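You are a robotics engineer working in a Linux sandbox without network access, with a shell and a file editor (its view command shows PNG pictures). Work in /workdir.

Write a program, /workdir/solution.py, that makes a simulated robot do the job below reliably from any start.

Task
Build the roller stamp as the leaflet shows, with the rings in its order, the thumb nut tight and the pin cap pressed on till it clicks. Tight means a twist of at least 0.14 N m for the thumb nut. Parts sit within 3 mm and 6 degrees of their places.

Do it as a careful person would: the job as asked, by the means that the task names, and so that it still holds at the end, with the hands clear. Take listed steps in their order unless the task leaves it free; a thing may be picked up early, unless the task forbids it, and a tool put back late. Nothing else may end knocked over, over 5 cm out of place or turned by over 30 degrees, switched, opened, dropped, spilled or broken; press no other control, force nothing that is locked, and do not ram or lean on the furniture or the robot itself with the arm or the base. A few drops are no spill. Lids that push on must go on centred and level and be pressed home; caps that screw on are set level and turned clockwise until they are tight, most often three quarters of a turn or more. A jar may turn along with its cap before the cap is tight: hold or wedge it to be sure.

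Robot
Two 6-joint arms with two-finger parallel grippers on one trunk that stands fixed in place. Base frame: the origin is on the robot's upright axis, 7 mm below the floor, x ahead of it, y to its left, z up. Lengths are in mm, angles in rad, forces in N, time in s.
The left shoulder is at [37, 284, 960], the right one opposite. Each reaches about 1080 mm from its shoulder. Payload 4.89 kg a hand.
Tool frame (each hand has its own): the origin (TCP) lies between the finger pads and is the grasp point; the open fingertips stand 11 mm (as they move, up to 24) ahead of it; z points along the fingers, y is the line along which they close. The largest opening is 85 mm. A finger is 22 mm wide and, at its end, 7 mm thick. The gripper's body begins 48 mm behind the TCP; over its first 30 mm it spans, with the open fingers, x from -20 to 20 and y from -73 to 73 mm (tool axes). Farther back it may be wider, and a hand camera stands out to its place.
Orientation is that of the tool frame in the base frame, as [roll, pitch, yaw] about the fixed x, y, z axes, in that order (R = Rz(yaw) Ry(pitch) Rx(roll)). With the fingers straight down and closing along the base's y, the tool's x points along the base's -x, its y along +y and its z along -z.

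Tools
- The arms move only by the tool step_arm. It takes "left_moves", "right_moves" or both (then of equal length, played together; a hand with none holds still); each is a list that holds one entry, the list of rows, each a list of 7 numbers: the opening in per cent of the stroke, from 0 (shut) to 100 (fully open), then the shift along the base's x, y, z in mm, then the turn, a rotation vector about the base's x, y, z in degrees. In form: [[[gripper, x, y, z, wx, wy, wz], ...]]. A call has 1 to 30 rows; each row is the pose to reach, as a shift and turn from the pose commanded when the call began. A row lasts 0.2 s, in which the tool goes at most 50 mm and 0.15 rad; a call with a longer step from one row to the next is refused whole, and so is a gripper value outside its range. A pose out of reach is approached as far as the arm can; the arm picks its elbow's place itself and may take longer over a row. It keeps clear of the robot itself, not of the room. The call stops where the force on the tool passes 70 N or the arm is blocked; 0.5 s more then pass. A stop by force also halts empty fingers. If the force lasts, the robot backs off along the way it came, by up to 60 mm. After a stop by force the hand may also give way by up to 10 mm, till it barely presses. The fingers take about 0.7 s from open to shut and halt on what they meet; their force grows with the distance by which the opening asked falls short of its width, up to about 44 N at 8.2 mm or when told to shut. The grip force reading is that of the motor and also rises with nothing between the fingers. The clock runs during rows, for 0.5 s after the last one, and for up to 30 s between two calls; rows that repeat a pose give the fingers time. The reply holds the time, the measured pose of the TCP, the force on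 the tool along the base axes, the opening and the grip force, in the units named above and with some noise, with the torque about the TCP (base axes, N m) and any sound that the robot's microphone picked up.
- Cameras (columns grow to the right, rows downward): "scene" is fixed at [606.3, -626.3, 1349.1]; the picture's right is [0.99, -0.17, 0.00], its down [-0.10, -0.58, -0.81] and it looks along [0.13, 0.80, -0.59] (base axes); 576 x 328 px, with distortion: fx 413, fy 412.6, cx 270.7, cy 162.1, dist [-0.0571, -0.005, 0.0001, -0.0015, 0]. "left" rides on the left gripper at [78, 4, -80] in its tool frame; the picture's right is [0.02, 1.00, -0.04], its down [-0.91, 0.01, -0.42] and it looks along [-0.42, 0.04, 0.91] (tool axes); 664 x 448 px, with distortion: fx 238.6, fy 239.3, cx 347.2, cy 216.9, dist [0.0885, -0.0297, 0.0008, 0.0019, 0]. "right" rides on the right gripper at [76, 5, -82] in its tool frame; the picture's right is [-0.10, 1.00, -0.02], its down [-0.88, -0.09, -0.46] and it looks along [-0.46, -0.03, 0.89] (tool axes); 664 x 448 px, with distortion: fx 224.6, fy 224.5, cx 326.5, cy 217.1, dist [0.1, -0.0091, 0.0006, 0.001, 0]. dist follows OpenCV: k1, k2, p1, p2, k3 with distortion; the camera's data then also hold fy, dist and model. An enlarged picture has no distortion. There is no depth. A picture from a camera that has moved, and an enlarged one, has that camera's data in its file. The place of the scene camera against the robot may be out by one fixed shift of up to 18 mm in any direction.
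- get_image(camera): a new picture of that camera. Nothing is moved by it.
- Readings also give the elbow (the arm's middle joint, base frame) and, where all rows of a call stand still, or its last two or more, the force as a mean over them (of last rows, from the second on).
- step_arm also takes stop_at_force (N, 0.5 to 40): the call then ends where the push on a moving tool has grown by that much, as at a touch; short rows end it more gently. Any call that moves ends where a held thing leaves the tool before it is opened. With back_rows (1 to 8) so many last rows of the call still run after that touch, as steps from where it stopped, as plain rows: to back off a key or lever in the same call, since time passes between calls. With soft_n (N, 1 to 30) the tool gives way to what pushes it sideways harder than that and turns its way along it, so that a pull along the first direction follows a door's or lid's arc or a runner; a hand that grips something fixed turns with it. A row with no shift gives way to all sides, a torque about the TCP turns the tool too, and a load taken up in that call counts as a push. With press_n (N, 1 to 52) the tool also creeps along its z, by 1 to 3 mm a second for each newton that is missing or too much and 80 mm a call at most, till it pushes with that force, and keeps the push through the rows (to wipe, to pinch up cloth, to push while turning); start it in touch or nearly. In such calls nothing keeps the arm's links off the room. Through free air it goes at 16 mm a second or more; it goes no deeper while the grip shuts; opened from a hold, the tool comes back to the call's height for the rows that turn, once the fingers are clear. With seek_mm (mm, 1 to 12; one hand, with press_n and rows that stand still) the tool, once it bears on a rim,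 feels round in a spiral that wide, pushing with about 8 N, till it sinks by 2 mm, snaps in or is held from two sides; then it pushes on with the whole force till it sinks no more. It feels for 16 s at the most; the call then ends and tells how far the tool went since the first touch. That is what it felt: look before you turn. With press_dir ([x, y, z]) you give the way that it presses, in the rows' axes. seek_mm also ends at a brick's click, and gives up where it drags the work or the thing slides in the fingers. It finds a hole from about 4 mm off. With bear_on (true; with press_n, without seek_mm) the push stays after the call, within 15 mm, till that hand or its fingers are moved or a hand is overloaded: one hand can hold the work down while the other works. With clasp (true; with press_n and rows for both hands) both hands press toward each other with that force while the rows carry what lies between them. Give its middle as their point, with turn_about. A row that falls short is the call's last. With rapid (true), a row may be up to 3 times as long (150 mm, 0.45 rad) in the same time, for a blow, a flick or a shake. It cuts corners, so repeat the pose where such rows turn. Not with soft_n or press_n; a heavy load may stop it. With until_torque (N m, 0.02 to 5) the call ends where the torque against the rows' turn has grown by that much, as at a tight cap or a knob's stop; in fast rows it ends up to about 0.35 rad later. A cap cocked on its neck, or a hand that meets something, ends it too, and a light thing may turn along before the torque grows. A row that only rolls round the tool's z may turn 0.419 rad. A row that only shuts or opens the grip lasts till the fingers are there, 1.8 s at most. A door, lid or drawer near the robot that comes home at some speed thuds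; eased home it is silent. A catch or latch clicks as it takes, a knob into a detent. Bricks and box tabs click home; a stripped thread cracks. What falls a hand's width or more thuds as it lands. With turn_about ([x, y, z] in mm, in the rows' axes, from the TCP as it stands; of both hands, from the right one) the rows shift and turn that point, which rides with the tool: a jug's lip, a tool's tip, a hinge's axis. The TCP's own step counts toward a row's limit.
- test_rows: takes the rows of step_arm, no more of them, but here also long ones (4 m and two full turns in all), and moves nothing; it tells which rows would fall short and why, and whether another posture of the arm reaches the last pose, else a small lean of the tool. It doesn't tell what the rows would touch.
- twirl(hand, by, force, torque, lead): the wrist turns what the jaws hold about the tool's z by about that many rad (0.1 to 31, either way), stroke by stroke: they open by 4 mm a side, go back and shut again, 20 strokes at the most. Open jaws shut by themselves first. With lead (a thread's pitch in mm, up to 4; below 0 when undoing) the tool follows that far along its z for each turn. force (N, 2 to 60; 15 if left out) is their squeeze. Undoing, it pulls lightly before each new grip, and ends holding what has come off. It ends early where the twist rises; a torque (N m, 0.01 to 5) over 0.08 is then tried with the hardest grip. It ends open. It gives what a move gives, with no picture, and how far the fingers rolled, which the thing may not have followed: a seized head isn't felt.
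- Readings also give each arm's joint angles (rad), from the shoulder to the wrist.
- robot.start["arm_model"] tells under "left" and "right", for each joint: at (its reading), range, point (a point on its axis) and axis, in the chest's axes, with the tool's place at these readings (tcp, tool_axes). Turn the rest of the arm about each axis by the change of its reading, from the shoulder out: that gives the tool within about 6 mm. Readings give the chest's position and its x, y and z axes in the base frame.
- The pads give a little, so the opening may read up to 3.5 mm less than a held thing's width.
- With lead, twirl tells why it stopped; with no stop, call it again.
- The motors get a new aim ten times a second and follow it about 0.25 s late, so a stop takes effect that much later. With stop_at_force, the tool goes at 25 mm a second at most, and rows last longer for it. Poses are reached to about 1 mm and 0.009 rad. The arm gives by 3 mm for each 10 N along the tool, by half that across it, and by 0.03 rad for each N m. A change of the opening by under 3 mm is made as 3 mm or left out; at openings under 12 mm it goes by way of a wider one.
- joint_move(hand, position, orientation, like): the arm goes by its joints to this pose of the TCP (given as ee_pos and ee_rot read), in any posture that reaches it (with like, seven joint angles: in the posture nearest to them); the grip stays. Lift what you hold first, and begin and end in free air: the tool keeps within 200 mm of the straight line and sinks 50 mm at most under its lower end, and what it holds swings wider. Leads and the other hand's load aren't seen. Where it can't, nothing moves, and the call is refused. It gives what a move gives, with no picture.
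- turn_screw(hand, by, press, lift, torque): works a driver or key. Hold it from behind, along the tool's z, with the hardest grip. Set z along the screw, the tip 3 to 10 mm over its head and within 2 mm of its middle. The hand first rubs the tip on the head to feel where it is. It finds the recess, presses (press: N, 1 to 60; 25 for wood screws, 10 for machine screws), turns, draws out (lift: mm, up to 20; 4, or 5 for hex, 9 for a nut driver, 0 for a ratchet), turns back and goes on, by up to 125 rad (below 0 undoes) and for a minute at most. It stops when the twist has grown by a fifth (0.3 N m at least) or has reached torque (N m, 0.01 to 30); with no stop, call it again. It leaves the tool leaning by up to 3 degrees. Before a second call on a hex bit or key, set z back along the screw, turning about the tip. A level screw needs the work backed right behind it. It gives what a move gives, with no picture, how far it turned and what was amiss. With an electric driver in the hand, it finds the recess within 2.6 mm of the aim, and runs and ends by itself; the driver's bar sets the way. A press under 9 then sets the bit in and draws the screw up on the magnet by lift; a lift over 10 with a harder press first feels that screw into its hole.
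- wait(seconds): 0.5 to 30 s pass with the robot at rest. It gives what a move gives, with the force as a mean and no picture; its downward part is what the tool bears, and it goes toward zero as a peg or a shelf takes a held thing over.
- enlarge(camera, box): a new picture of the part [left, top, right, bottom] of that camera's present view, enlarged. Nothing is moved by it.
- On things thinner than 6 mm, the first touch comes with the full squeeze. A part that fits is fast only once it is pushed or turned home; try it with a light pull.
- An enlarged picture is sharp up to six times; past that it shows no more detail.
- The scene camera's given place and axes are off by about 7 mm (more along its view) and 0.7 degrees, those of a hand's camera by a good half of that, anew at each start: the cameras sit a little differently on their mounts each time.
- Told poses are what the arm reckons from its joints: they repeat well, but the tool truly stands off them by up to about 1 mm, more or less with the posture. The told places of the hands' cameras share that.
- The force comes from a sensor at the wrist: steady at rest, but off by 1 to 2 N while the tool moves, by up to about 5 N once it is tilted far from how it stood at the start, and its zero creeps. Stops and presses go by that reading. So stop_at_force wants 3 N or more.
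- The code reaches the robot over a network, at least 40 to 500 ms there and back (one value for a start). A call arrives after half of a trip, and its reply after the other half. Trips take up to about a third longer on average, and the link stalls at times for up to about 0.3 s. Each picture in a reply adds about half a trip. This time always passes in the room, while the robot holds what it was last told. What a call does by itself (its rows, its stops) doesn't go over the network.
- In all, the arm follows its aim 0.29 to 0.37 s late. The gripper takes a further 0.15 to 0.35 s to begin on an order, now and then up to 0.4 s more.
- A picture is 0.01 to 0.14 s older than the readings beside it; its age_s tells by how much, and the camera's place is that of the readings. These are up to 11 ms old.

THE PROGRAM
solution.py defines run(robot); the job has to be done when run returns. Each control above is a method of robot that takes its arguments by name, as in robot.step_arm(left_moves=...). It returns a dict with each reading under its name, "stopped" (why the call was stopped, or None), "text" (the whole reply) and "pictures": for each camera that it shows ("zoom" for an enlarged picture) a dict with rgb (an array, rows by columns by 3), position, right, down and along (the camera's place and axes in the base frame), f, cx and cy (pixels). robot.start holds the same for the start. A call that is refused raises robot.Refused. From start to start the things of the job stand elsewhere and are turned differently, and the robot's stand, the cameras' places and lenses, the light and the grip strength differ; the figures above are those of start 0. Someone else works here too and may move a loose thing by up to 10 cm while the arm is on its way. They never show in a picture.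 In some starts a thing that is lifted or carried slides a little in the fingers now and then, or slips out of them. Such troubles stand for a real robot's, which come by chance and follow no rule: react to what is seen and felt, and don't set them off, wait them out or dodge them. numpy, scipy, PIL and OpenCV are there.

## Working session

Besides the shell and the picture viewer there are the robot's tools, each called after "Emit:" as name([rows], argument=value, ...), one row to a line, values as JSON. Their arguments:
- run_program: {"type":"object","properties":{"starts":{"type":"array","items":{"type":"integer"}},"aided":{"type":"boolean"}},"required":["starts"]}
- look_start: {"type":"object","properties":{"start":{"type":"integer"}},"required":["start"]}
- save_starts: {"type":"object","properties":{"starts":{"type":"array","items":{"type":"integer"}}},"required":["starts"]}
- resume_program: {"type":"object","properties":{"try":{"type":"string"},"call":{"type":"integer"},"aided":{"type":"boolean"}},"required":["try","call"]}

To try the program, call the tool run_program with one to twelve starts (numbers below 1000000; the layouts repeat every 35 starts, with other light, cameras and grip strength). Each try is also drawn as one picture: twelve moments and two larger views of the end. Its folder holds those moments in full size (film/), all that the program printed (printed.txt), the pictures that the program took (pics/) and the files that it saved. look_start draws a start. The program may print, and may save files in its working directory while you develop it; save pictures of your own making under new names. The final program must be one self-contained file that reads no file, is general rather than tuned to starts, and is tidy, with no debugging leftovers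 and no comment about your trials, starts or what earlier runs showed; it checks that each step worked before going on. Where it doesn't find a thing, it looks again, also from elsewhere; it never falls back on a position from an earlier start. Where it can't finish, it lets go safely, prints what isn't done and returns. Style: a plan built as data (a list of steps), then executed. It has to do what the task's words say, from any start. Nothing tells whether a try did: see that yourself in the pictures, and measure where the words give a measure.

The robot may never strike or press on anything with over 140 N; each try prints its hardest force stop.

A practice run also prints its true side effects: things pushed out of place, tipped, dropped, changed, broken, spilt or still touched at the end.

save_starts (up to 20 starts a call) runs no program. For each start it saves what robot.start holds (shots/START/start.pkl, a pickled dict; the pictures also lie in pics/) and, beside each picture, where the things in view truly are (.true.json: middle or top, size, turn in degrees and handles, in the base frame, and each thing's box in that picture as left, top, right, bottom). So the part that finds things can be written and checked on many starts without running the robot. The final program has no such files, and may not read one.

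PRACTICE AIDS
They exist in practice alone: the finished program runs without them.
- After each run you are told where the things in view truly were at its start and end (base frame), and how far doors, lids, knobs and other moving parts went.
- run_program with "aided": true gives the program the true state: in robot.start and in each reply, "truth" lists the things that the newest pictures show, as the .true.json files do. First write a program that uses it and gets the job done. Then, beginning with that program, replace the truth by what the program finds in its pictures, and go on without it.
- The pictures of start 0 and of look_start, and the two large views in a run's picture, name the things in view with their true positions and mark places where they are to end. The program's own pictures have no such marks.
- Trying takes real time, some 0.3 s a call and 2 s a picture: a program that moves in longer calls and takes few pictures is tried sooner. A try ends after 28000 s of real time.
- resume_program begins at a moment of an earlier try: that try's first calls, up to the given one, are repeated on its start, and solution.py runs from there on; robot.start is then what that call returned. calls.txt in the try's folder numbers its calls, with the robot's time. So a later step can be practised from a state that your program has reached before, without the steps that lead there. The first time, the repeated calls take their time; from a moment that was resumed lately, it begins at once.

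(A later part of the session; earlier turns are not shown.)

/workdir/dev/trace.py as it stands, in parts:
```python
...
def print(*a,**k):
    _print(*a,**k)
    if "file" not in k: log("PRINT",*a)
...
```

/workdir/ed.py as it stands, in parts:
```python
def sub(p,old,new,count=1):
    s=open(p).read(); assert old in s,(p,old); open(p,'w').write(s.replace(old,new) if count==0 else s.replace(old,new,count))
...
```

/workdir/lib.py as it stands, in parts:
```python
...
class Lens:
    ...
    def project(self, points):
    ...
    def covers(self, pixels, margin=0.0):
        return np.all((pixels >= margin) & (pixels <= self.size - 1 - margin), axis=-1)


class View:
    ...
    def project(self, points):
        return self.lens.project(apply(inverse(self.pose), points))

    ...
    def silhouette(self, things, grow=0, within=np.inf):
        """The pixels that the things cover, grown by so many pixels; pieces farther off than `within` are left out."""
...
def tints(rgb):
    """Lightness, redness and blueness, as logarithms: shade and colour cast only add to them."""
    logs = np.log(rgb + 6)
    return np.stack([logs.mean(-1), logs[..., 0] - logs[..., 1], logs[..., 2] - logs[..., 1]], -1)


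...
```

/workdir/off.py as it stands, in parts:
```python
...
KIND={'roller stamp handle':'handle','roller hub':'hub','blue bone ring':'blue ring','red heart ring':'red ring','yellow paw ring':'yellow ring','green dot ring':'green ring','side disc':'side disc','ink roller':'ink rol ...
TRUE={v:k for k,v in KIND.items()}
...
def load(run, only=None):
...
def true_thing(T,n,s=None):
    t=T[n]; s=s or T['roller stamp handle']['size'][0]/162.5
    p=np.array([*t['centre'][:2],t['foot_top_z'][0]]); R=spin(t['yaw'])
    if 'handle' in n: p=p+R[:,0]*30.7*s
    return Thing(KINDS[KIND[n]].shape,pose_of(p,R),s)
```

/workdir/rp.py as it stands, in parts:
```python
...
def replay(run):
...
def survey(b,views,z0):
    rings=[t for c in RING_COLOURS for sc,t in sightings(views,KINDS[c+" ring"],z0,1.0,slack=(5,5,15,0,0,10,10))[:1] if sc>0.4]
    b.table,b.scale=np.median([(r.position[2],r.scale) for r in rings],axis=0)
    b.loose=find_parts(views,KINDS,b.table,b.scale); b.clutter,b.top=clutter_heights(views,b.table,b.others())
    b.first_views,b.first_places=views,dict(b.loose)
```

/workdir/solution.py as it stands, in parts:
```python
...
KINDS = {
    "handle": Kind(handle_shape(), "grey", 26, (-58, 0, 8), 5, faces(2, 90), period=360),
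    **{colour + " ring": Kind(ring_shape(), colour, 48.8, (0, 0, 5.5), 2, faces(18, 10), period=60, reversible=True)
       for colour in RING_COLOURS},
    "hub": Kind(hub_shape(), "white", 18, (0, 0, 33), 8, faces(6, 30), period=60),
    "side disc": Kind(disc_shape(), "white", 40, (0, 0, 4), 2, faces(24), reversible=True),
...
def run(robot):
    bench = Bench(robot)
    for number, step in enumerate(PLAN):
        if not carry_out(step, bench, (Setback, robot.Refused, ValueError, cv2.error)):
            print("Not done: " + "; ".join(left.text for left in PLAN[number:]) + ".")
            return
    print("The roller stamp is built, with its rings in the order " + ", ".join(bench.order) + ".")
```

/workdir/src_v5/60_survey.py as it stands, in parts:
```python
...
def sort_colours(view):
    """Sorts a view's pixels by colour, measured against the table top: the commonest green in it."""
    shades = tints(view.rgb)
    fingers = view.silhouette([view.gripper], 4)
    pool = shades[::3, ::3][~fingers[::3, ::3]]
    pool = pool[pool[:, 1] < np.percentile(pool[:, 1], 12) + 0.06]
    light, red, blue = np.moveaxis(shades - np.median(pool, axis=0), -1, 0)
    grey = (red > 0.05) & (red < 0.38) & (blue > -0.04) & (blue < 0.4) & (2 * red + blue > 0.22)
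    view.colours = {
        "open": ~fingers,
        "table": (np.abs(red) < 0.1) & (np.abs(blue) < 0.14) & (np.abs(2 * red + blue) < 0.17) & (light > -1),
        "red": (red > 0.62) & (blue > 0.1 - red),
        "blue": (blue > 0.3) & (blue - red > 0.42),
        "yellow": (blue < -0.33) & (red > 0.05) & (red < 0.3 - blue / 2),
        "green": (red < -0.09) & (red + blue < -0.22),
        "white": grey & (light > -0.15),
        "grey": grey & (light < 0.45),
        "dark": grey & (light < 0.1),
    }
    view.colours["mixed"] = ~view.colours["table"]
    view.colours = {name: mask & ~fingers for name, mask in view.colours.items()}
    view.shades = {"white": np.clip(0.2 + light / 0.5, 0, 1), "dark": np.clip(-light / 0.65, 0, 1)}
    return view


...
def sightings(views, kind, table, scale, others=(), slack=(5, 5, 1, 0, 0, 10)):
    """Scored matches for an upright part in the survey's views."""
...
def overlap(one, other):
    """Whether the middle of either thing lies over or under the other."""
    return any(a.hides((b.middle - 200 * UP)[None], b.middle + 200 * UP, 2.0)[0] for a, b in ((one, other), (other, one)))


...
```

```bash
cd /workdir && ls runs | sed 's/_start.*//' | sort | uniq -c | tail -20; nproc; cat off.py; cat t_all.py; cat t_stray.py; cat src/45_parts.py
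```

```text
      1 020
      1 021
      3 022
      2 023
      2 024
      2 025
      2 026
      4 027
      8 028
     10 029
      9 030
      6 031
     12 032
      8 037
      1 038
      3 039
     12 040
2
from lib import *
import lib, pickle, glob
np.set_printoptions(suppress=True, precision=2, linewidth=200)
KIND={'roller stamp handle':'handle','roller hub':'hub','blue bone ring':'blue ring','red heart ring':'red ring','yellow paw ring':'yellow ring','green dot ring':'green ring','side disc':'side disc','ink roller':'ink roller','thumb nut':'thumb nut','pin cap':'pin cap'}
TRUE={v:k for k,v in KIND.items()}
class H: pass
def load(run, only=None):
    hands={}; views=[]
    for f in sorted(glob.glob(run+'/v*.pkl')):
        n=int(f[-7:-4])
        d=pickle.load(open(f,'rb'))
        if only is not None and not only(n,d['tag']): continue
        h=hands.setdefault(d['side'],H()); h.mount=d['mount']; h.opening=d['opening']; h.correction=d['correction']; h.side=d['side']; h.load=d.get('load') and Thing(KINDS[d['load'][0]].shape,*d['load'][1:])
        d['picture']['rgb']=cv2.imdecode(d['picture']['png'],1)
        v=View(d['picture'],h); v.tag=d['tag']; v.number=n; v.raw=d['picture']['rgb']; views.append(v)
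    try: T=[{t['name']:t for t in tr} for tr in pickle.load(open(run+'/truth.pkl','rb'))]
    except FileNotFoundError: T=None
    return views,hands,T
def draw(v,things,others=(),text=''):
    im=v.raw[...,::-1].copy()
    for t in things:
        e=expected_edges(v,t,others)
        for p in e.pixels: cv2.circle(im,(int(p[0]*16),int(p[1]*16)),16,(255,0,255),-1,cv2.LINE_AA,4)
    im=im[::-1,::-1].copy(); cv2.putText(im,f'{v.number} {text}',(3,18),0,0.6,(0,255,255),1)
    return im
def sheet(ims,cols=3,w=560,out='m2.png'):
    ims=[cv2.resize(i,(w,int(w*ims[0].shape[0]/ims[0].shape[1])),interpolation=cv2.INTER_AREA) for i in ims]
    while len(ims)%cols: ims.append(ims[0]*0)
    cv2.imwrite(out,np.vstack([np.hstack(ims[r:r+cols]) for r in range(0,len(ims),cols)]))
def true_thing(T,n,s=None):
    t=T[n]; s=s or T['roller stamp handle']['size'][0]/162.5
    p=np.array([*t['centre'][:2],t['foot_top_z'][0]]); R=spin(t['yaw'])
    if 'handle' in n: p=p+R[:,0]*30.7*s
    return Thing(KINDS[KIND[n]].shape,pose_of(p,R),s)
from t_plan import *
lib.look_closely=lambda *a:None
def pick(b,name,t):
    b.t=t; t.hand.load=t.thing.at(inverse(t.grasp)@t.thing.pose); p=(t.release@t.hand.load.pose)
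    print(f'| {name} c{t.cost:.0f} ->({p[0,3]:.0f},{p[1,3]:.0f})'+(f' yaw {heading(p[:3,0]):.0f}' if name=='handle' else ''),end=' ')
lib.pick_up=pick
for r in sys.argv[1:]:
    b=bench_of(r+'/state_2.pkl'); print(r[9:],end=' '); t0=time.time()
    try:
        place_handle(b); costs=[]
        for name,post,h in [('hub',AXLE,8)]+[(c+' ring',AXLE,11.5+11*i) for i,c in enumerate(b.order)]+[('side disc',AXLE,56),('thumb nut',AXLE,70.5),('ink roller',PIN,8),('pin cap',PIN,59)]:
            t=way_to_seat(b,name,post,h); costs.append(int(t.cost)); del b.loose[name]; b.note_mounted(name,post,min(h,64.5),0)
            if name=='thumb nut': place_handle(b)
        print(costs,'%.0fs'%(time.time()-t0),flush=True)
    except Setback as e: print('FAIL',e)
from off import *
import sys,time
def bench_of(d,run=None):
    b=Bench.__new__(Bench); b.kinds=dict(KINDS); b.mounted={}; b.failures=[]; b.scale=s=d['scale']; b.table=d['table']; b.loose={n:Thing(KINDS[n].shape,p,s) for n,p in d['loose'].items()}
    for n,p in d["mounted"].items(): b.note_mounted(n,p[0,3]/b.scale,p[2,3]/b.scale,heading(p[:3,0])+b.loose["handle"].yaw)
    if run:
        f=pickle.load(open(run+'/state_1.pkl','rb')); b.clutter,b.top=f['clutter'],f['top']; b.first_places={n:Thing(KINDS[n].shape,p,s) for n,p in f['loose'].items()}
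        if 'first_places.values' not in open('lib.py').read(): b.first_places=list(b.first_places.values())
        b.first_views=[sort_colours(v) for v in load(run,lambda n,t:7<=n<=12)[0]]
    return b
def cases(runs):
    for run in runs:
        for f in sorted(glob.glob(run+'/stray_*.pkl')): yield run,pickle.load(open(f,'rb'))
def replay(run,d):
    b=bench_of(d,run); name=d['name']
    V=load(run,lambda n,t:n in d['views']+[d['close']-1,d['close']])[0]; views=[sort_colours(v) for v in V[:-2]]; close=V[-2:]; it=iter(close)
    lib.park=lambda h:None; b.partner=lambda h:None
    for v in views: v.hand.move=lambda *a,**k:None; v.hand.look_at=lambda p:next(it)
    return b,views,close,inspect(b,views,name,d['spot'])
if __name__=='__main__':
  mode=sys.argv[1]; seen=set()
  for run,d in cases(sys.argv[2:]):
    name=d['name']; c=np.array(d['truth']['centre']); kind=KINDS[name]
    if mode=='spots':
        if (run,d['views'][0]) in seen: continue
        seen.add((run,d['views'][0])); b=bench_of(d,run)
        views=[sort_colours(v) for v in load(run,lambda n,t:n in d['views'])[0]]; S=stray_spots(b,views,name)
        print(run[5:],d['close'],name,[int(np.linalg.norm(s-c)) for s in S[:-6]],getattr(lib,'DBG',''),flush=True)
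    else:
        t0=time.time(); b,views,close,(sc,t)=replay(run,d); o=neighbours(b.others(),t.middle)
        if sc or np.linalg.norm(d['spot']-c)<20: print(run[5:],d['close'],name,'score %.2f'%sc,'close',[(len(expected_edges(v,t,o).points),round(float(support([v],t,o)),2)) for v in close],'wide %.2f like %.2f'%(support(views,t,o),likeness(views,t,kind.colour,o)),'err',(t.middle-c).round(),'tilt %.0f'%t.tilt,d['truth'].get('tilt',0),'%.0fs'%(time.time()-t0),flush=True)


# --------------------------------------------------------------------------- the kit's parts

AXLE, PIN = 0.0, 37.6  # where the two posts stand along the handle
POST_TOP = {AXLE: 75.0, PIN: 64.5}
PLATE_TOP, FLANGE_TOP, RING_HEIGHT = 7.0, 3.5, 11.0
POST_FOOT, DISC_SEAT, THREAD_START, NUT_SEAT, CAP_SEAT = 8.0, 56.0, 70.5, 64.5, 59.0  # heights at which parts come to rest


def handle_shape():
    """The origin lies under the axle; x points from the grip to the pin."""
    shape = Shape().solid(*(ring_of(radius, z, x) for radius, x in ((27, AXLE), (13, PIN)) for z in (0, PLATE_TOP)))
    shape.circle(27, PLATE_TOP, arc=(68, 158)).circle(13, PLATE_TOP, PIN, arc=(0, 68))
    for side in (1, -1):
        outward = spin(side * 68.1)[:, 0]
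        shape.line(27 * outward + (AXLE, 0, PLATE_TOP), 13 * outward + (PIN, 0, PLATE_TOP))
        shape.line((-41, 9 * side, PLATE_TOP), (-26, 9 * side, PLATE_TOP))
        shape.rod(4, (-107, 9 * side, 12), (-46, 9 * side, 12))
    for x, radius, bottom, top in ((AXLE, 4, PLATE_TOP, 63.5), (AXLE, 3, 65, 74), (PIN, 3, PLATE_TOP, 63.5)):
        shape.cylinder(radius, bottom, top, x).circle(radius, top, x)
    for x, top in POST_TOP.items():
        shape.solid(ring_of(3, top - 1, x), ring_of(2, top, x)).circle(2, top, x)
    rounding = 4 * unit(box((-1, 0, 1), (-1, 0, 1), (-1, 0, 1)))
    shape.solid(*(corner + rounding for corner in box((-108, -45), (-9, 9), (4, 12))))
    return shape.rod(4, (-108, -8, 12), (-108, 8, 12)).solid(box((-42, -20), (-9, 9), (0, PLATE_TOP)))


def hub_shape():
    shape = Shape().drum(20, 0.2, FLANGE_TOP - 0.2).solid(hexagon(18, FLANGE_TOP), hexagon(18, 46), ring_of(7, 48))
    for foot, head in zip(hexagon(18, FLANGE_TOP), hexagon(18, 46)):
        shape.line(foot, head - 10 * UP).line(head - 10 * UP, head)
    return shape.outline(hexagon(18, 46)).circle(4.3, 48)


def ring_shape():
    return Shape().drum(24, 0, RING_HEIGHT).outline(hexagon(18.6, RING_HEIGHT)).outline(hexagon(18.6, 0))


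def disc_shape():
    return Shape().drum(20, 0.3, 7.7)


def nut_shape():
    return Shape().drum(12.8, 4.1, 13.7).circle(3.35, 14).drum(7, 0, 4.1).circle(3.35, 0)


def roller_shape():
    return Shape().drum(12, 3.2, 46.9).drum(7, 46.9, 49.8).drum(7, 0.2, 3.2)


def cap_shape():
    return Shape().drum(7.5, 0, 11.7).circle(7.5, 8.3).solid(ring_of(7.5, 11.7), ring_of(4.8, 14)).circle(3.5, 0)


def faces(count, first=0):
    """Directions evenly spread round a part's axis."""
    return ring_of(1, 0, count=count) @ spin(first).T


@dataclass(frozen=True)
class Kind:
    """What has to be known of a part to find and to hold it."""
    shape: Shape
    colour: str
    width: float  # between the pads
    hold: tuple  # the point by which it is held
    depth: float  # how far the fingertips reach past that point
    faces: np.ndarray  # directions in which the pads may close on it
    period: int = 0  # the turn after which it looks the same, 0 for a round part
    reversible: bool = False  # whether it is the same either way up

    def by_its_ends(self):
        length = self.shape.corners[:, 2].max()
        return replace(self, width=length, hold=(0, 0, length / 2), faces=np.array([UP, -UP]))


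RING_COLOURS = ("red", "blue", "yellow", "green")
KINDS = {
    "handle": Kind(handle_shape(), "grey", 26, (-58, 0, 8), 5, faces(2, 90), period=360),
    **{colour + " ring": Kind(ring_shape(), colour, 48.8, (0, 0, 5.5), 2, faces(18, 10), period=60, reversible=True)
       for colour in RING_COLOURS},
    "hub": Kind(hub_shape(), "white", 18, (0, 0, 33), 8, faces(6, 30), period=60),
    "side disc": Kind(disc_shape(), "white", 40, (0, 0, 4), 2, faces(24), reversible=True),
    "ink roller": Kind(roller_shape(), "dark", 24, (0, 0, 35), 7, faces(24), reversible=True),
    "thumb nut": Kind(nut_shape(), "yellow", 25.6, (0, 0, 9), 5, faces(24)),
    "pin cap": Kind(cap_shape(), "dark", 15, (0, 0, 7), 4.5, faces(24)),
}
```

```bash
cd /workdir && cat > t_z.py <<'EOF'
"""collects the tints (against the table) of each part and of the table in all survey views"""
from rp import *
from multiprocessing import Pool
def one(run):
    try:
        b,sets,T=replay(run)
    except Exception as e: return run,None
    if not sets: return run,None
    things={KIND[n]:true_thing(T,n) for n in KIND if n in T}
    out={}
    for v in sets[0]:
        sh=tints(v.rgb); fingers=v.silhouette([v.gripper],4)
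        pool=sh[::3,::3][~fingers[::3,::3]]; pool=pool[pool[:,1]<np.percentile(pool[:,1],12)+0.06]; ref=np.median(pool,axis=0)
        out.setdefault('ref',[]).append(ref[None])
        for n,t in things.items():
            if not v.lens.covers(v.project(t.middle),5): continue
            m=ndimage.binary_erosion(v.silhouette([t]))&~fingers&~v.silhouette([o for k,o in things.items() if k!=n],1)
            out.setdefault(n,[]).append(sh[m]-ref)
        around=v.silhouette(list(things.values()),14)&~v.silhouette(list(things.values()),4)&~fingers
        out.setdefault('table',[]).append(sh[around]-ref)
    return run,{k:np.vstack(x) for k,x in out.items()}
if __name__=='__main__':
    runs=sorted(glob.glob('runs/03[12]_*')+glob.glob('runs/040_*'))
    runs=[r for r in runs if os.path.isdir(r)]
    with Pool(2) as p: res=dict(p.map(one,runs,1))
    pickle.dump(res,open('cache/tints.pkl','wb'))
    for r,o in res.items():
        if o: print(r[5:].ljust(16),'ref',np.median(o['ref'],0),'cap',np.median(o['pin cap'],0),o['pin cap'].std(0),'roller',np.median(o['ink roller'],0),'handle',np.median(o['handle'],0),'table light 1%%/5%% %s'%np.percentile(o['table'][:,0],[1,5]))
EOF
time python t_z.py
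```

```text
031_start212     ref [ 4.6  -0.27 -0.11] cap [-0.61  0.17  0.19] [0.35 0.09 0.07] roller [-1.01  0.22  0.2 ] handle [-0.14  0.19  0.25] table light 1%/5% [-0.42 -0.27]
031_start215     ref [ 4.66 -0.2  -0.07] cap [-0.81  0.14  0.06] [0.33 0.07 0.04] roller [-1.02  0.16  0.09] handle [-0.25  0.15  0.12] table light 1%/5% [-0.3  -0.22]
031_start227     ref [ 4.79 -0.16 -0.15] cap [-0.75  0.07  0.06] [0.38 0.06 0.06] roller [-1.03  0.16  0.11] handle [-0.29  0.12  0.14] table light 1%/5% [-0.27 -0.2 ]
031_start231     ref [ 4.99 -0.14 -0.16] cap [-0.71  0.1   0.08] [0.36 0.07 0.06] roller [-1.24  0.17  0.11] handle [-0.42  0.15  0.15] table light 1%/5% [-0.28 -0.19]
031_start239     ref [ 4.25 -0.13 -0.07] cap [-0.61  0.13  0.11] [0.34 0.08 0.06] roller [-0.94  0.16  0.14] handle [-0.11  0.12  0.14] table light 1%/5% [-0.29 -0.19]
031_start243     ref [ 4.8  -0.18 -0.16] cap [-0.7   0.09  0.11] [0.34 0.07 0.06] roller [-0.93  0.15  0.16] handle [-0.21  0.13  0.17] table light 1%/5% [-0.27 -0.18]
032_start1050    ref [ 4.89 -0.27 -0.06] cap [-0.76  0.11  0.09] [0.37 0.08 0.05] roller [-1.17  0.22  0.11] handle [-0.38  0.19  0.16] table light 1%/5% [-0.29 -0.2 ]
032_start10511   ref [ 4.66 -0.17 -0.19] cap [-0.83  0.13  0.1 ] [0.28 0.07 0.06] roller [-1.13  0.16  0.09] handle [-0.45  0.13  0.16] table light 1%/5% [-0.32 -0.22]
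032_start11562   ref [ 4.87 -0.13 -0.09] cap [-0.66  0.07  0.07] [0.32 0.06 0.05] roller [-1.1   0.15  0.11] handle [-0.29  0.13  0.15] table light 1%/5% [-0.28 -0.17]
032_start12613   ref [ 4.31 -0.15 -0.11] cap [-0.59  0.14  0.12] [0.31 0.08 0.05] roller [-0.96  0.16  0.1 ] handle [-0.15  0.13  0.15] table light 1%/5% [-0.5  -0.22]
032_start2101    ref [ 4.71 -0.15 -0.18] cap [-0.49  0.15  0.15] [0.36 0.07 0.07] roller [-0.75  0.2   0.16] handle [-0.12  0.16  0.19] table light 1%/5% [-0.33 -0.22]
032_start3153    ref [ 4.51 -0.22 -0.19] cap [-0.61  0.16  0.12] [0.33 0.08 0.07] roller [-0.91  0.2   0.21] handle [-0.19  0.19  0.19] table light 1%/5% [-0.24 -0.15]
032_start4204    ref [ 4.47 -0.16 -0.07] cap [-0.72  0.13  0.09] [0.37 0.08 0.05] roller [-0.92  0.18  0.1 ] handle [-0.31  0.14  0.13] table light 1%/5% [-0.24 -0.15]
032_start5256    ref [ 4.49 -0.15 -0.12] cap [-0.73  0.16  0.14] [0.28 0.08 0.07] roller [-0.93  0.2   0.13] handle [-0.18  0.15  0.2 ] table light 1%/5% [-0.3  -0.19]
032_start7358    ref [ 4.84 -0.27 -0.18] cap [-0.64  0.12  0.12] [0.38 0.08 0.07] roller [-1.02  0.19  0.19] handle [-0.11  0.17  0.2 ] table light 1%/5% [-0.25 -0.16]
032_start8409    ref [ 4.56 -0.19 -0.13] cap [-0.45  0.13  0.14] [0.38 0.09 0.07] roller [-0.96  0.15  0.13] handle [-0.12  0.13  0.2 ] table light 1%/5% [-0.41 -0.27]
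032_start9460    ref [ 4.73 -0.26 -0.18] cap [-0.58  0.11  0.07] [0.39 0.08 0.06] roller [-0.66  0.23  0.11] handle [-0.08  0.18  0.15] table light 1%/5% [-0.31 -0.18]
040_start100019  ref [ 4.76 -0.18 -0.11] cap [-0.72  0.12  0.15] [0.31 0.07 0.07] roller [-1.    0.16  0.16] handle [-0.2   0.11  0.19] table light 1%/5% [-0.25 -0.17]
040_start110030  ref [ 4.44 -0.16 -0.17] cap [-0.64  0.13  0.17] [0.33 0.07 0.07] roller [-1.    0.18  0.19] handle [-0.07  0.17  0.22] table light 1%/5% [-0.32 -0.2 ]
040_start120006  ref [ 4.64 -0.23 -0.32] cap [-0.8   0.11  0.1 ] [0.41 0.09 0.1 ] roller [-1.08  0.25  0.22] handle [-0.28  0.21  0.26] table light 1%/5% [-0.34 -0.22]
040_start130017  ref [ 4.61 -0.23 -0.12] cap [-0.67  0.15  0.1 ] [0.32 0.08 0.06] roller [-0.78  0.2   0.1 ] handle [-0.18  0.17  0.15] table light 1%/5% [-0.3  -0.21]
040_start20014   ref [ 4.7  -0.23 -0.15] cap [-0.85  0.16  0.12] [0.34 0.1  0.07] roller [-1.08  0.21  0.12] handle [-0.27  0.17  0.18] table light 1%/5% [-0.35 -0.25]
040_start30010   ref [ 4.64 -0.09 -0.11] cap [-0.6   0.11  0.09] [0.36 0.07 0.06] roller [-0.85  0.16  0.12] handle [-0.16  0.13  0.13] table light 1%/5% [-0.33 -0.23]
040_start40021   ref [ 4.46 -0.14 -0.12] cap [-0.7   0.16  0.05] [0.38 0.07 0.08] roller [-0.9   0.24  0.1 ] handle [-0.17  0.19  0.14] table light 1%/5% [-0.46 -0.22]
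040_start50033   ref [ 4.57 -0.13 -0.12] cap [-0.89  0.07  0.04] [0.39 0.08 0.05] roller [-1.1   0.18  0.08] handle [-0.46  0.13  0.13] table light 1%/5% [-0.56 -0.21]
040_start60009   ref [ 4.77 -0.22 -0.09] cap [-0.63  0.11  0.05] [0.39 0.08 0.04] roller [-0.9   0.21  0.1 ] handle [-0.31  0.17  0.1 ] table light 1%/5% [-0.26 -0.15]
040_start70020   ref [ 4.53 -0.26 -0.25] cap [-0.66  0.09  0.07] [0.41 0.09 0.07] roller [-1.19  0.21  0.14] handle [-0.04  0.18  0.18] table light 1%/5% [-0.39 -0.24]
040_start80032   ref [ 4.69 -0.16 -0.03] cap [-0.95  0.07  0.05] [0.45 0.1  0.05] roller [-1.28  0.17  0.06] handle [-0.4   0.13  0.12] table light 1%/5% [-0.4  -0.27]
040_start90008   ref [ 4.55 -0.26 -0.19] cap [-0.66  0.18  0.17] [0.34 0.08 0.07] roller [-0.81  0.23  0.18] handle [-0.13  0.21  0.21] table light 1%/5% [-0.26 -0.18]
real	0m30.557s
user	0m56.654s
sys	0m1.052s
```

```bash
cd /workdir && cat > t_z2.py <<'EOF'
import pickle, numpy as np
np.set_printoptions(suppress=True,precision=2,linewidth=200)
res={k:v for k,v in pickle.load(open('cache/tints.pkl','rb')).items() if v}
def grey(l,r,b): return (r>0.05)&(r<0.38)&(b>-0.04)&(b<0.4)&(2*r+b>0.22)
def deep(t,lo): return lambda l,r,b:(grey(l,r,b)&(l<0.1))|((l<t)&(r>lo)&(r<0.38)&(b>-0.08)&(b<0.4))
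opts={'old':lambda l,r,b:grey(l,r,b)&(l<0.1)}
for t in (-0.5,-0.6,-0.7):
    for lo in (-0.05,0.0): opts[f'deep{t},{lo}']=deep(t,lo)
for k,f in opts.items():
    cap=np.array([f(*o['pin cap'].T).mean() for o in res.values()]); tb=np.array([f(*o['table'].T).mean() for o in res.values()]); gr=np.array([f(*o['green ring'].T).mean() for o in res.values()])
    print(k.ljust(16),'cap',np.sort(cap)[[0,1,2,3,5,14]],'table',np.sort(tb)[[14,-4,-3,-2,-1]].round(3)*100,'green',np.sort(gr)[[14,-3,-2,-1]])
EOF
python t_z2.py
```

```text
old              cap [0.45 0.46 0.46 0.48 0.58 0.66] table [0.2 0.7 0.8 1.2 2.4] green [0.   0.01 0.01 0.01]
deep-0.5,-0.05   cap [0.77 0.83 0.84 0.84 0.87 0.91] table [0.4 0.8 0.8 1.2 2.5] green [0.02 0.05 0.06 0.07]
deep-0.5,0.0     cap [0.65 0.68 0.7  0.72 0.74 0.83] table [0.4 0.8 0.8 1.2 2.5] green [0.01 0.04 0.04 0.05]
deep-0.6,-0.05   cap [0.75 0.81 0.81 0.82 0.83 0.89] table [0.4 0.8 0.8 1.2 2.4] green [0.02 0.04 0.05 0.06]
deep-0.6,0.0     cap [0.63 0.66 0.66 0.7  0.74 0.8 ] table [0.4 0.8 0.8 1.2 2.4] green [0.01 0.03 0.03 0.04]
deep-0.7,-0.05   cap [0.72 0.77 0.78 0.79 0.8  0.87] table [0.3 0.8 0.8 1.2 2.4] green [0.01 0.03 0.05 0.05]
deep-0.7,0.0     cap [0.61 0.62 0.63 0.69 0.73 0.79] table [0.3 0.8 0.8 1.2 2.4] green [0.   0.02 0.03 0.03]
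```

```bash
cd /workdir && cat > t_z3.py <<'EOF'
"""survey scores of the dark parts: true sighting and best false one"""
from rp import *
from multiprocessing import Pool
def one(run):
    try: b,sets,T=replay(run)
    except Exception as e: return run+' --'
    if not sets: return run+' --'
    survey(b,sets[0],T['pin cap']['foot_top_z'][0]); s=run[5:].ljust(16)
    for n in sys.argv[1].split(','):
        t=true_thing(T,TRUE[n]); S=sightings(sets[0],KINDS[n],b.table,b.scale)
        good=[sc for sc,x in S if np.linalg.norm(x.position-t.position)<8]
        bad=[sc for sc,x in S if not any(overlap(x,true_thing(T,k)) for k in KIND)]
        s+=' | %s %.2f false %.2f'%(n,max(good,default=0),max(bad,default=0))
    wrong=[n for n,x in b.loose.items() if np.linalg.norm(x.position-true_thing(T,TRUE[n]).position)>8]
    return s+f' missing {set(KINDS)-set(b.loose) or ""} wrong {wrong or ""}'
if __name__=='__main__':
    runs=[r for r in sorted(glob.glob('runs/03[12]_*')+glob.glob('runs/04*_*')) if os.path.isdir(r)]
    with Pool(2) as p:
        for s in p.imap(one,runs): print(s,flush=True)
EOF
cp solution.py solution_v5.py; time python t_z3.py "pin cap,ink roller" > o1.txt
python - <<'EOF'
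from ed import *
sub('src/60_survey.py','''(2 * red + blue > 0.22)
    view.colours = {''','''(2 * red + blue > 0.22)
    black = (red > -0.05) & (red < 0.38) & (blue > -0.08) & (blue < 0.4) & (light < -0.6)
    view.colours = {''')
sub('src/60_survey.py','''"dark": grey & (light < 0.1),''','''"dark": black | (grey & (light < 0.1)),''')
EOF
./build.sh; python t_z3.py "pin cap,ink roller" > o2.txt; paste o1.txt <(cut -c17- o2.txt) | sed 's/pin cap/cap/g; s/ink roller/roller/g; s/missing  wrong //g'
```

```text
031_start212     | cap 0.57 false 0.14 | roller 0.67 false 0.11 	 | cap 0.70 false 0.14 | roller 0.71 false 0.00 
031_start215     | cap 0.43 false 0.15 | roller 0.49 false 0.00 	 | cap 0.57 false 0.18 | roller 0.60 false 0.00 
031_start227     | cap 0.29 false 0.00 | roller 0.58 false 0.14 	 | cap 0.55 false 0.00 | roller 0.65 false 0.00 
031_start231     | cap 0.40 false 0.23 | roller 0.55 false 0.31 	 | cap 0.59 false 0.23 | roller 0.64 false 0.00 
031_start239     | cap 0.53 false 0.00 | roller 0.67 false 0.12 	 | cap 0.68 false 0.00 | roller 0.72 false 0.00 
031_start243     | cap 0.43 false 0.00 | roller 0.54 false 0.00 	 | cap 0.63 false 0.00 | roller 0.64 false 0.00 
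032_start1050    | cap 0.35 false 0.20 | roller 0.60 false 0.14 	 | cap 0.53 false 0.26 | roller 0.64 false 0.00 
032_start10511   | cap 0.43 false 0.14 | roller 0.57 false 0.22 	 | cap 0.61 false 0.14 | roller 0.66 false 0.23 
032_start11562   | cap 0.30 false 0.16 | roller 0.49 false 0.14 	 | cap 0.50 false 0.16 | roller 0.60 false 0.14 
032_start12613   | cap 0.48 false 0.00 | roller 0.55 false 0.10 	 | cap 0.63 false 0.00 | roller 0.64 false 0.00 
032_start2101    | cap 0.55 false 0.19 | roller 0.67 false 0.16 	 | cap 0.69 false 0.18 | roller 0.71 false 0.17 
032_start3153    | cap 0.52 false 0.14 | roller 0.59 false 0.00 	 | cap 0.68 false 0.14 | roller 0.62 false 0.00 
032_start4204    | cap 0.42 false 0.16 | roller 0.60 false 0.39 	 | cap 0.59 false 0.16 | roller 0.66 false 0.39 
032_start5256    | cap 0.56 false 0.00 | roller 0.64 false 0.10 	 | cap 0.69 false 0.22 | roller 0.70 false 0.00 
runs/032_start6307 --	07 --
032_start7358    | cap 0.49 false 0.21 | roller 0.60 false 0.17 	 | cap 0.66 false 0.24 | roller 0.68 false 0.17 
032_start8409    | cap 0.39 false 0.00 | roller 0.64 false 0.00 	 | cap 0.52 false 0.11 | roller 0.66 false 0.00 
032_start9460    | cap 0.41 false 0.22 | roller 0.53 false 0.16 	 | cap 0.60 false 0.22 | roller 0.55 false 0.16 
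040_start100019  | cap 0.47 false 0.00 | roller 0.59 false 0.00 	 | cap 0.66 false 0.22 | roller 0.67 false 0.00 
040_start110030  | cap 0.54 false 0.17 | roller 0.64 false 0.12 	 | cap 0.68 false 0.17 | roller 0.67 false 0.12 
040_start120006  | cap 0.40 false 0.15 | roller 0.66 false 0.11 	 | cap 0.58 false 0.15 | roller 0.71 false 0.11 
040_start130017  | cap 0.55 false 0.12 | roller 0.48 false 0.25 	 | cap 0.64 false 0.12 | roller 0.52 false 0.25 
040_start20014   | cap 0.49 false 0.00 | roller 0.65 false 0.11 	 | cap 0.71 false 0.19 | roller 0.71 false 0.00 
040_start30010   | cap 0.45 false 0.00 | roller 0.58 false 0.00 	 | cap 0.70 false 0.00 | roller 0.67 false 0.00 
040_start40021   | cap 0.43 false 0.13 | roller 0.64 false 0.00 	 | cap 0.58 false 0.18 | roller 0.68 false 0.00 
040_start50033   | cap 0.00 false 0.17 | roller 0.55 false 0.00 missing {'cap'} wrong 	 | cap 0.52 false 0.18 | roller 0.66 false 0.00 
040_start60009   | cap 0.37 false 0.11 | roller 0.53 false 0.14 	 | cap 0.57 false 0.11 | roller 0.59 false 0.00 
040_start70020   | cap 0.36 false 0.22 | roller 0.54 false 0.10 	 | cap 0.57 false 0.13 | roller 0.63 false 0.12 
040_start80032   | cap 0.30 false 0.18 | roller 0.55 false 0.00 	 | cap 0.44 false 0.15 | roller 0.65 false 0.00 
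040_start90008   | cap 0.54 false 0.14 | roller 0.53 false 0.10 	 | cap 0.59 false 0.14 | roller 0.55 false 0.10 
real	4m39.378s
user	8m53.919s
sys	0m1.858s
```

```bash
cd /workdir && cat runs/040_start50033/printed.txt; cat src/70_room.py src/90_plan.py; ls runs/*/stray_*.pkl | wc -l
```

```text
The thumb nut took a twist of 0.24 N m.
Setback in the step 'set the pin cap on the pin': something is in the way of taking the pin cap.
Setback in the step 'set the pin cap on the pin': something is in the way of taking the pin cap.
Setback in the step 'set the pin cap on the pin': something is in the way of taking the pin cap.
The roller stamp is built, with its rings in the order blue, red, yellow, green.


# ---------------------------------------------------------------------- room to grip and to move

HOVER = 55.0  # above a grasp or a seat, for looking
SURE_HOLD = 1.5  # how far the fingertips should at least reach past the point by which a part is held
OPEN_BY, EASE_BY, SQUEEZE = 20.0, 8.0, 9.0  # openings against a part's width: to take it, to let go, to hold it


class Terrain:
    """How high things rise over the table, as they are and grown by wider and wider margins."""

    def __init__(self, clutter, table, things, failures):
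        heights, self.failures = clutter + table, failures
        for thing in things:
            points = thing.surface
            np.maximum.at(heights, cells_of(points), points[:, 2])
        self.layers = np.array([ndimage.maximum_filter(heights, size) for size in (1, 3, 5, 9)])

    def depths(self, points):
        """How deep the points sink into each layer."""
        return np.maximum((self.layers[(slice(None), *cells_of(points))] - points[:, 2]).max(1), 0)

    def crowding(self, points):
        """0 for points that are well clear, up to about 100 for points inside something."""
        return np.tanh(self.depths(points) / 15) @ (60, 25, 10, 5)

    def failures_at(self, pose):
        """How often a grasp has failed at about this pose."""
        changes = [inverse(failure) @ pose for failure in self.failures]
        return sum(np.linalg.norm(change[:3, 3]) < 15 and np.linalg.norm(turn_vector(change[:3, :3])) < 25 for change in changes)


def tool_directions(kind, thing, tilts):
    """The tool's axes with which the pads close level on the part."""
    for closing in kind.faces @ thing.pose[:3, :3].T:
        if abs(closing[2]) <= min(np.pi / len(kind.faces), 0.5):
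            yield from (tool_axes(heading(closing) - 90, tilt) for tilt in tilts)


def grasp_on(kind, thing, axes, final_up):
    """The tool's pose on a part: deep, but with the fingertips clear of the table as the part lies and as it is to lie.

    `final_up` is the direction in the part's frame that is to point up.
    """
    offsets, depths = np.mgrid[-4:4.1:0.5, kind.depth * thing.scale:-4:-0.25].reshape(2, -1)

    def lack_of_room(up):
        sideways, _, forward = up @ thing.pose[:3, :3].T @ axes
        height = (kind.hold @ up - (kind.shape.corners @ up).min()) * thing.scale
        return np.maximum(1.8 - height + offsets * sideways + 9 * abs(sideways) - depths * forward, 0)

    best = np.argmin(50 * lack_of_room(thing.pose[2, :3]) + lack_of_room(final_up)
                     + 5 * np.maximum(SURE_HOLD - depths, 0) - 0.3 * depths + 0.05 * abs(offsets))
    point = (offsets[best], 0, fingertip(kind.width * thing.scale) - depths[best])
    return pose_of(thing.world(kind.hold) - axes @ point, axes)


def awkwardness(terrain, hand, pose, opening):
    """What speaks against putting the hand at this pose; infinite where it can't be done."""
    lean = np.linalg.norm(swing(-UP, pose[:3, 2]))
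    if lean > 65 or abs(pose[2, 1]) > 0.1 or not hand.reaches(pose, shifted(pose, 100 * UP)):
        return np.inf
    stretch, roll = hand.posture(pose)
    strain = lean / 8 + abs(roll) / 50 + max(stretch - 700, 0) / 40
    return terrain.crowding(hand.bulk(pose, opening)) + 40 * terrain.failures_at(pose) + strain


def grasp_cost(terrain, hand, kind, thing, grasp):
    """As awkwardness, and more for a shallow hold or for one at which the camera would not see the part."""
    hold, width = thing.world(kind.hold), kind.width * thing.scale
    depth = fingertip(width) - apply(inverse(grasp), hold)[2]
    eye = (grasp @ hand.mount @ hand.correction)[:3, 3]
    hidden = sum(terrain.depths(np.linspace(eye + rise * UP, hold, 40)[:-3])[0] > 0 for rise in (0, HOVER))
    return awkwardness(terrain, hand, grasp, width + OPEN_BY) + 15 * max(SURE_HOLD - depth, 0) + 15 * hidden


@dataclass
class Transfer:
    cost: float
    hand: Hand
    kind: Kind
    thing: Thing
    grasp: np.ndarray  # the tool's pose where it takes the part
    release: np.ndarray  # and where it lets go
    final_up: np.ndarray


def best_transfer(terrain, hands, kind, thing, targets, tilts=(0,), worst=60.0):
    """The easiest way to take a part to one of the targets, or None; each target comes with a cost, cheapest first."""
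    best, options = None, None
    for cost, target in itertools.takewhile(lambda entry: entry[0] < worst, targets):
        if options is None:
            grasps = [grasp_on(kind, thing, axes, target[2, :3]) for axes in tool_directions(kind, thing, tilts)]
            options = [(grasp_cost(terrain, hand, kind, thing, grasp), hand, grasp) for hand in hands for grasp in grasps]
        for taking, hand, grasp in options:
            if cost + taking < worst:
                release = target @ inverse(thing.pose) @ grasp
                total = cost + taking + awkwardness(terrain, hand, release, kind.width * thing.scale + EASE_BY)
                if total < worst:
                    worst, best = total, Transfer(total, hand, kind, thing, grasp, release, target[2, :3])
    return best


# ------------------------------------------------------------------------------------ the plan


def clear_hands(bench):
    """Puts back what a hand still carries, to be looked for anew, lets go of everything and takes both hands away."""
    for hand in sorted(bench.hands, key=lambda hand: -hand.pose[2, 3]):
        hand.rest()
        if hand.load and hand.grips:
            put_down(bench, hand, *bench.taken)
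            del bench.loose[bench.taken[0]]
        if hand.load or hand.grips:
            let_go(hand)
        park(hand)


@dataclass(frozen=True)
class Step:
    text: str
    action: Callable
    arguments: tuple = ()
    attempts: int = 8


PLAN = [
    Step("find the parts", survey_table, attempts=4),
    Step("read the order of the rings from the leaflet", read_leaflet, attempts=5),
    Step("lay the handle where both hands can work on it", place_handle),
    Step("put the hub on the axle", mount, ("hub", AXLE, POST_FOOT)),
    *(Step(f"put ring {index + 1} on the hub", mount_ring, (index,)) for index in range(len(RING_COLOURS))),
    Step("put the side disc on the axle", mount, ("side disc", AXLE, DISC_SEAT)),
    Step("set the thumb nut on the thread", mount, ("thumb nut", AXLE, THREAD_START)),
    Step("tighten the thumb nut", tighten_nut, attempts=4),
    Step("put the ink roller on the pin", mount, ("ink roller", PIN, POST_FOOT)),
    Step("set the pin cap on the pin", mount, ("pin cap", PIN, CAP_SEAT)),
    Step("press the pin cap on till it clicks", press_cap, attempts=3),
    Step("take the hands away", clear_hands, attempts=2),
]


def carry_out(step, bench, mishaps):
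    """Tries a step until it has worked; after a setback the hands are cleared and it begins anew."""
    for _ in range(step.attempts):
        try:
            step.action(bench, *step.arguments)
            return True
        except mishaps as mishap:
            print(f"Setback in the step '{step.text}': {mishap}.")
        for _ in range(3):
            try:
                clear_hands(bench)
                break
            except mishaps as mishap:
                print(f"Setback in clearing the hands: {mishap}.")
    return False


def run(robot):
    bench = Bench(robot)
    for number, step in enumerate(PLAN):
        if not carry_out(step, bench, (Setback, robot.Refused, ValueError, cv2.error)):
            print("Not done: " + "; ".join(left.text for left in PLAN[number:]) + ".")
            return
    print("The roller stamp is built, with its rings in the order " + ", ".join(bench.order) + ".")
269
```

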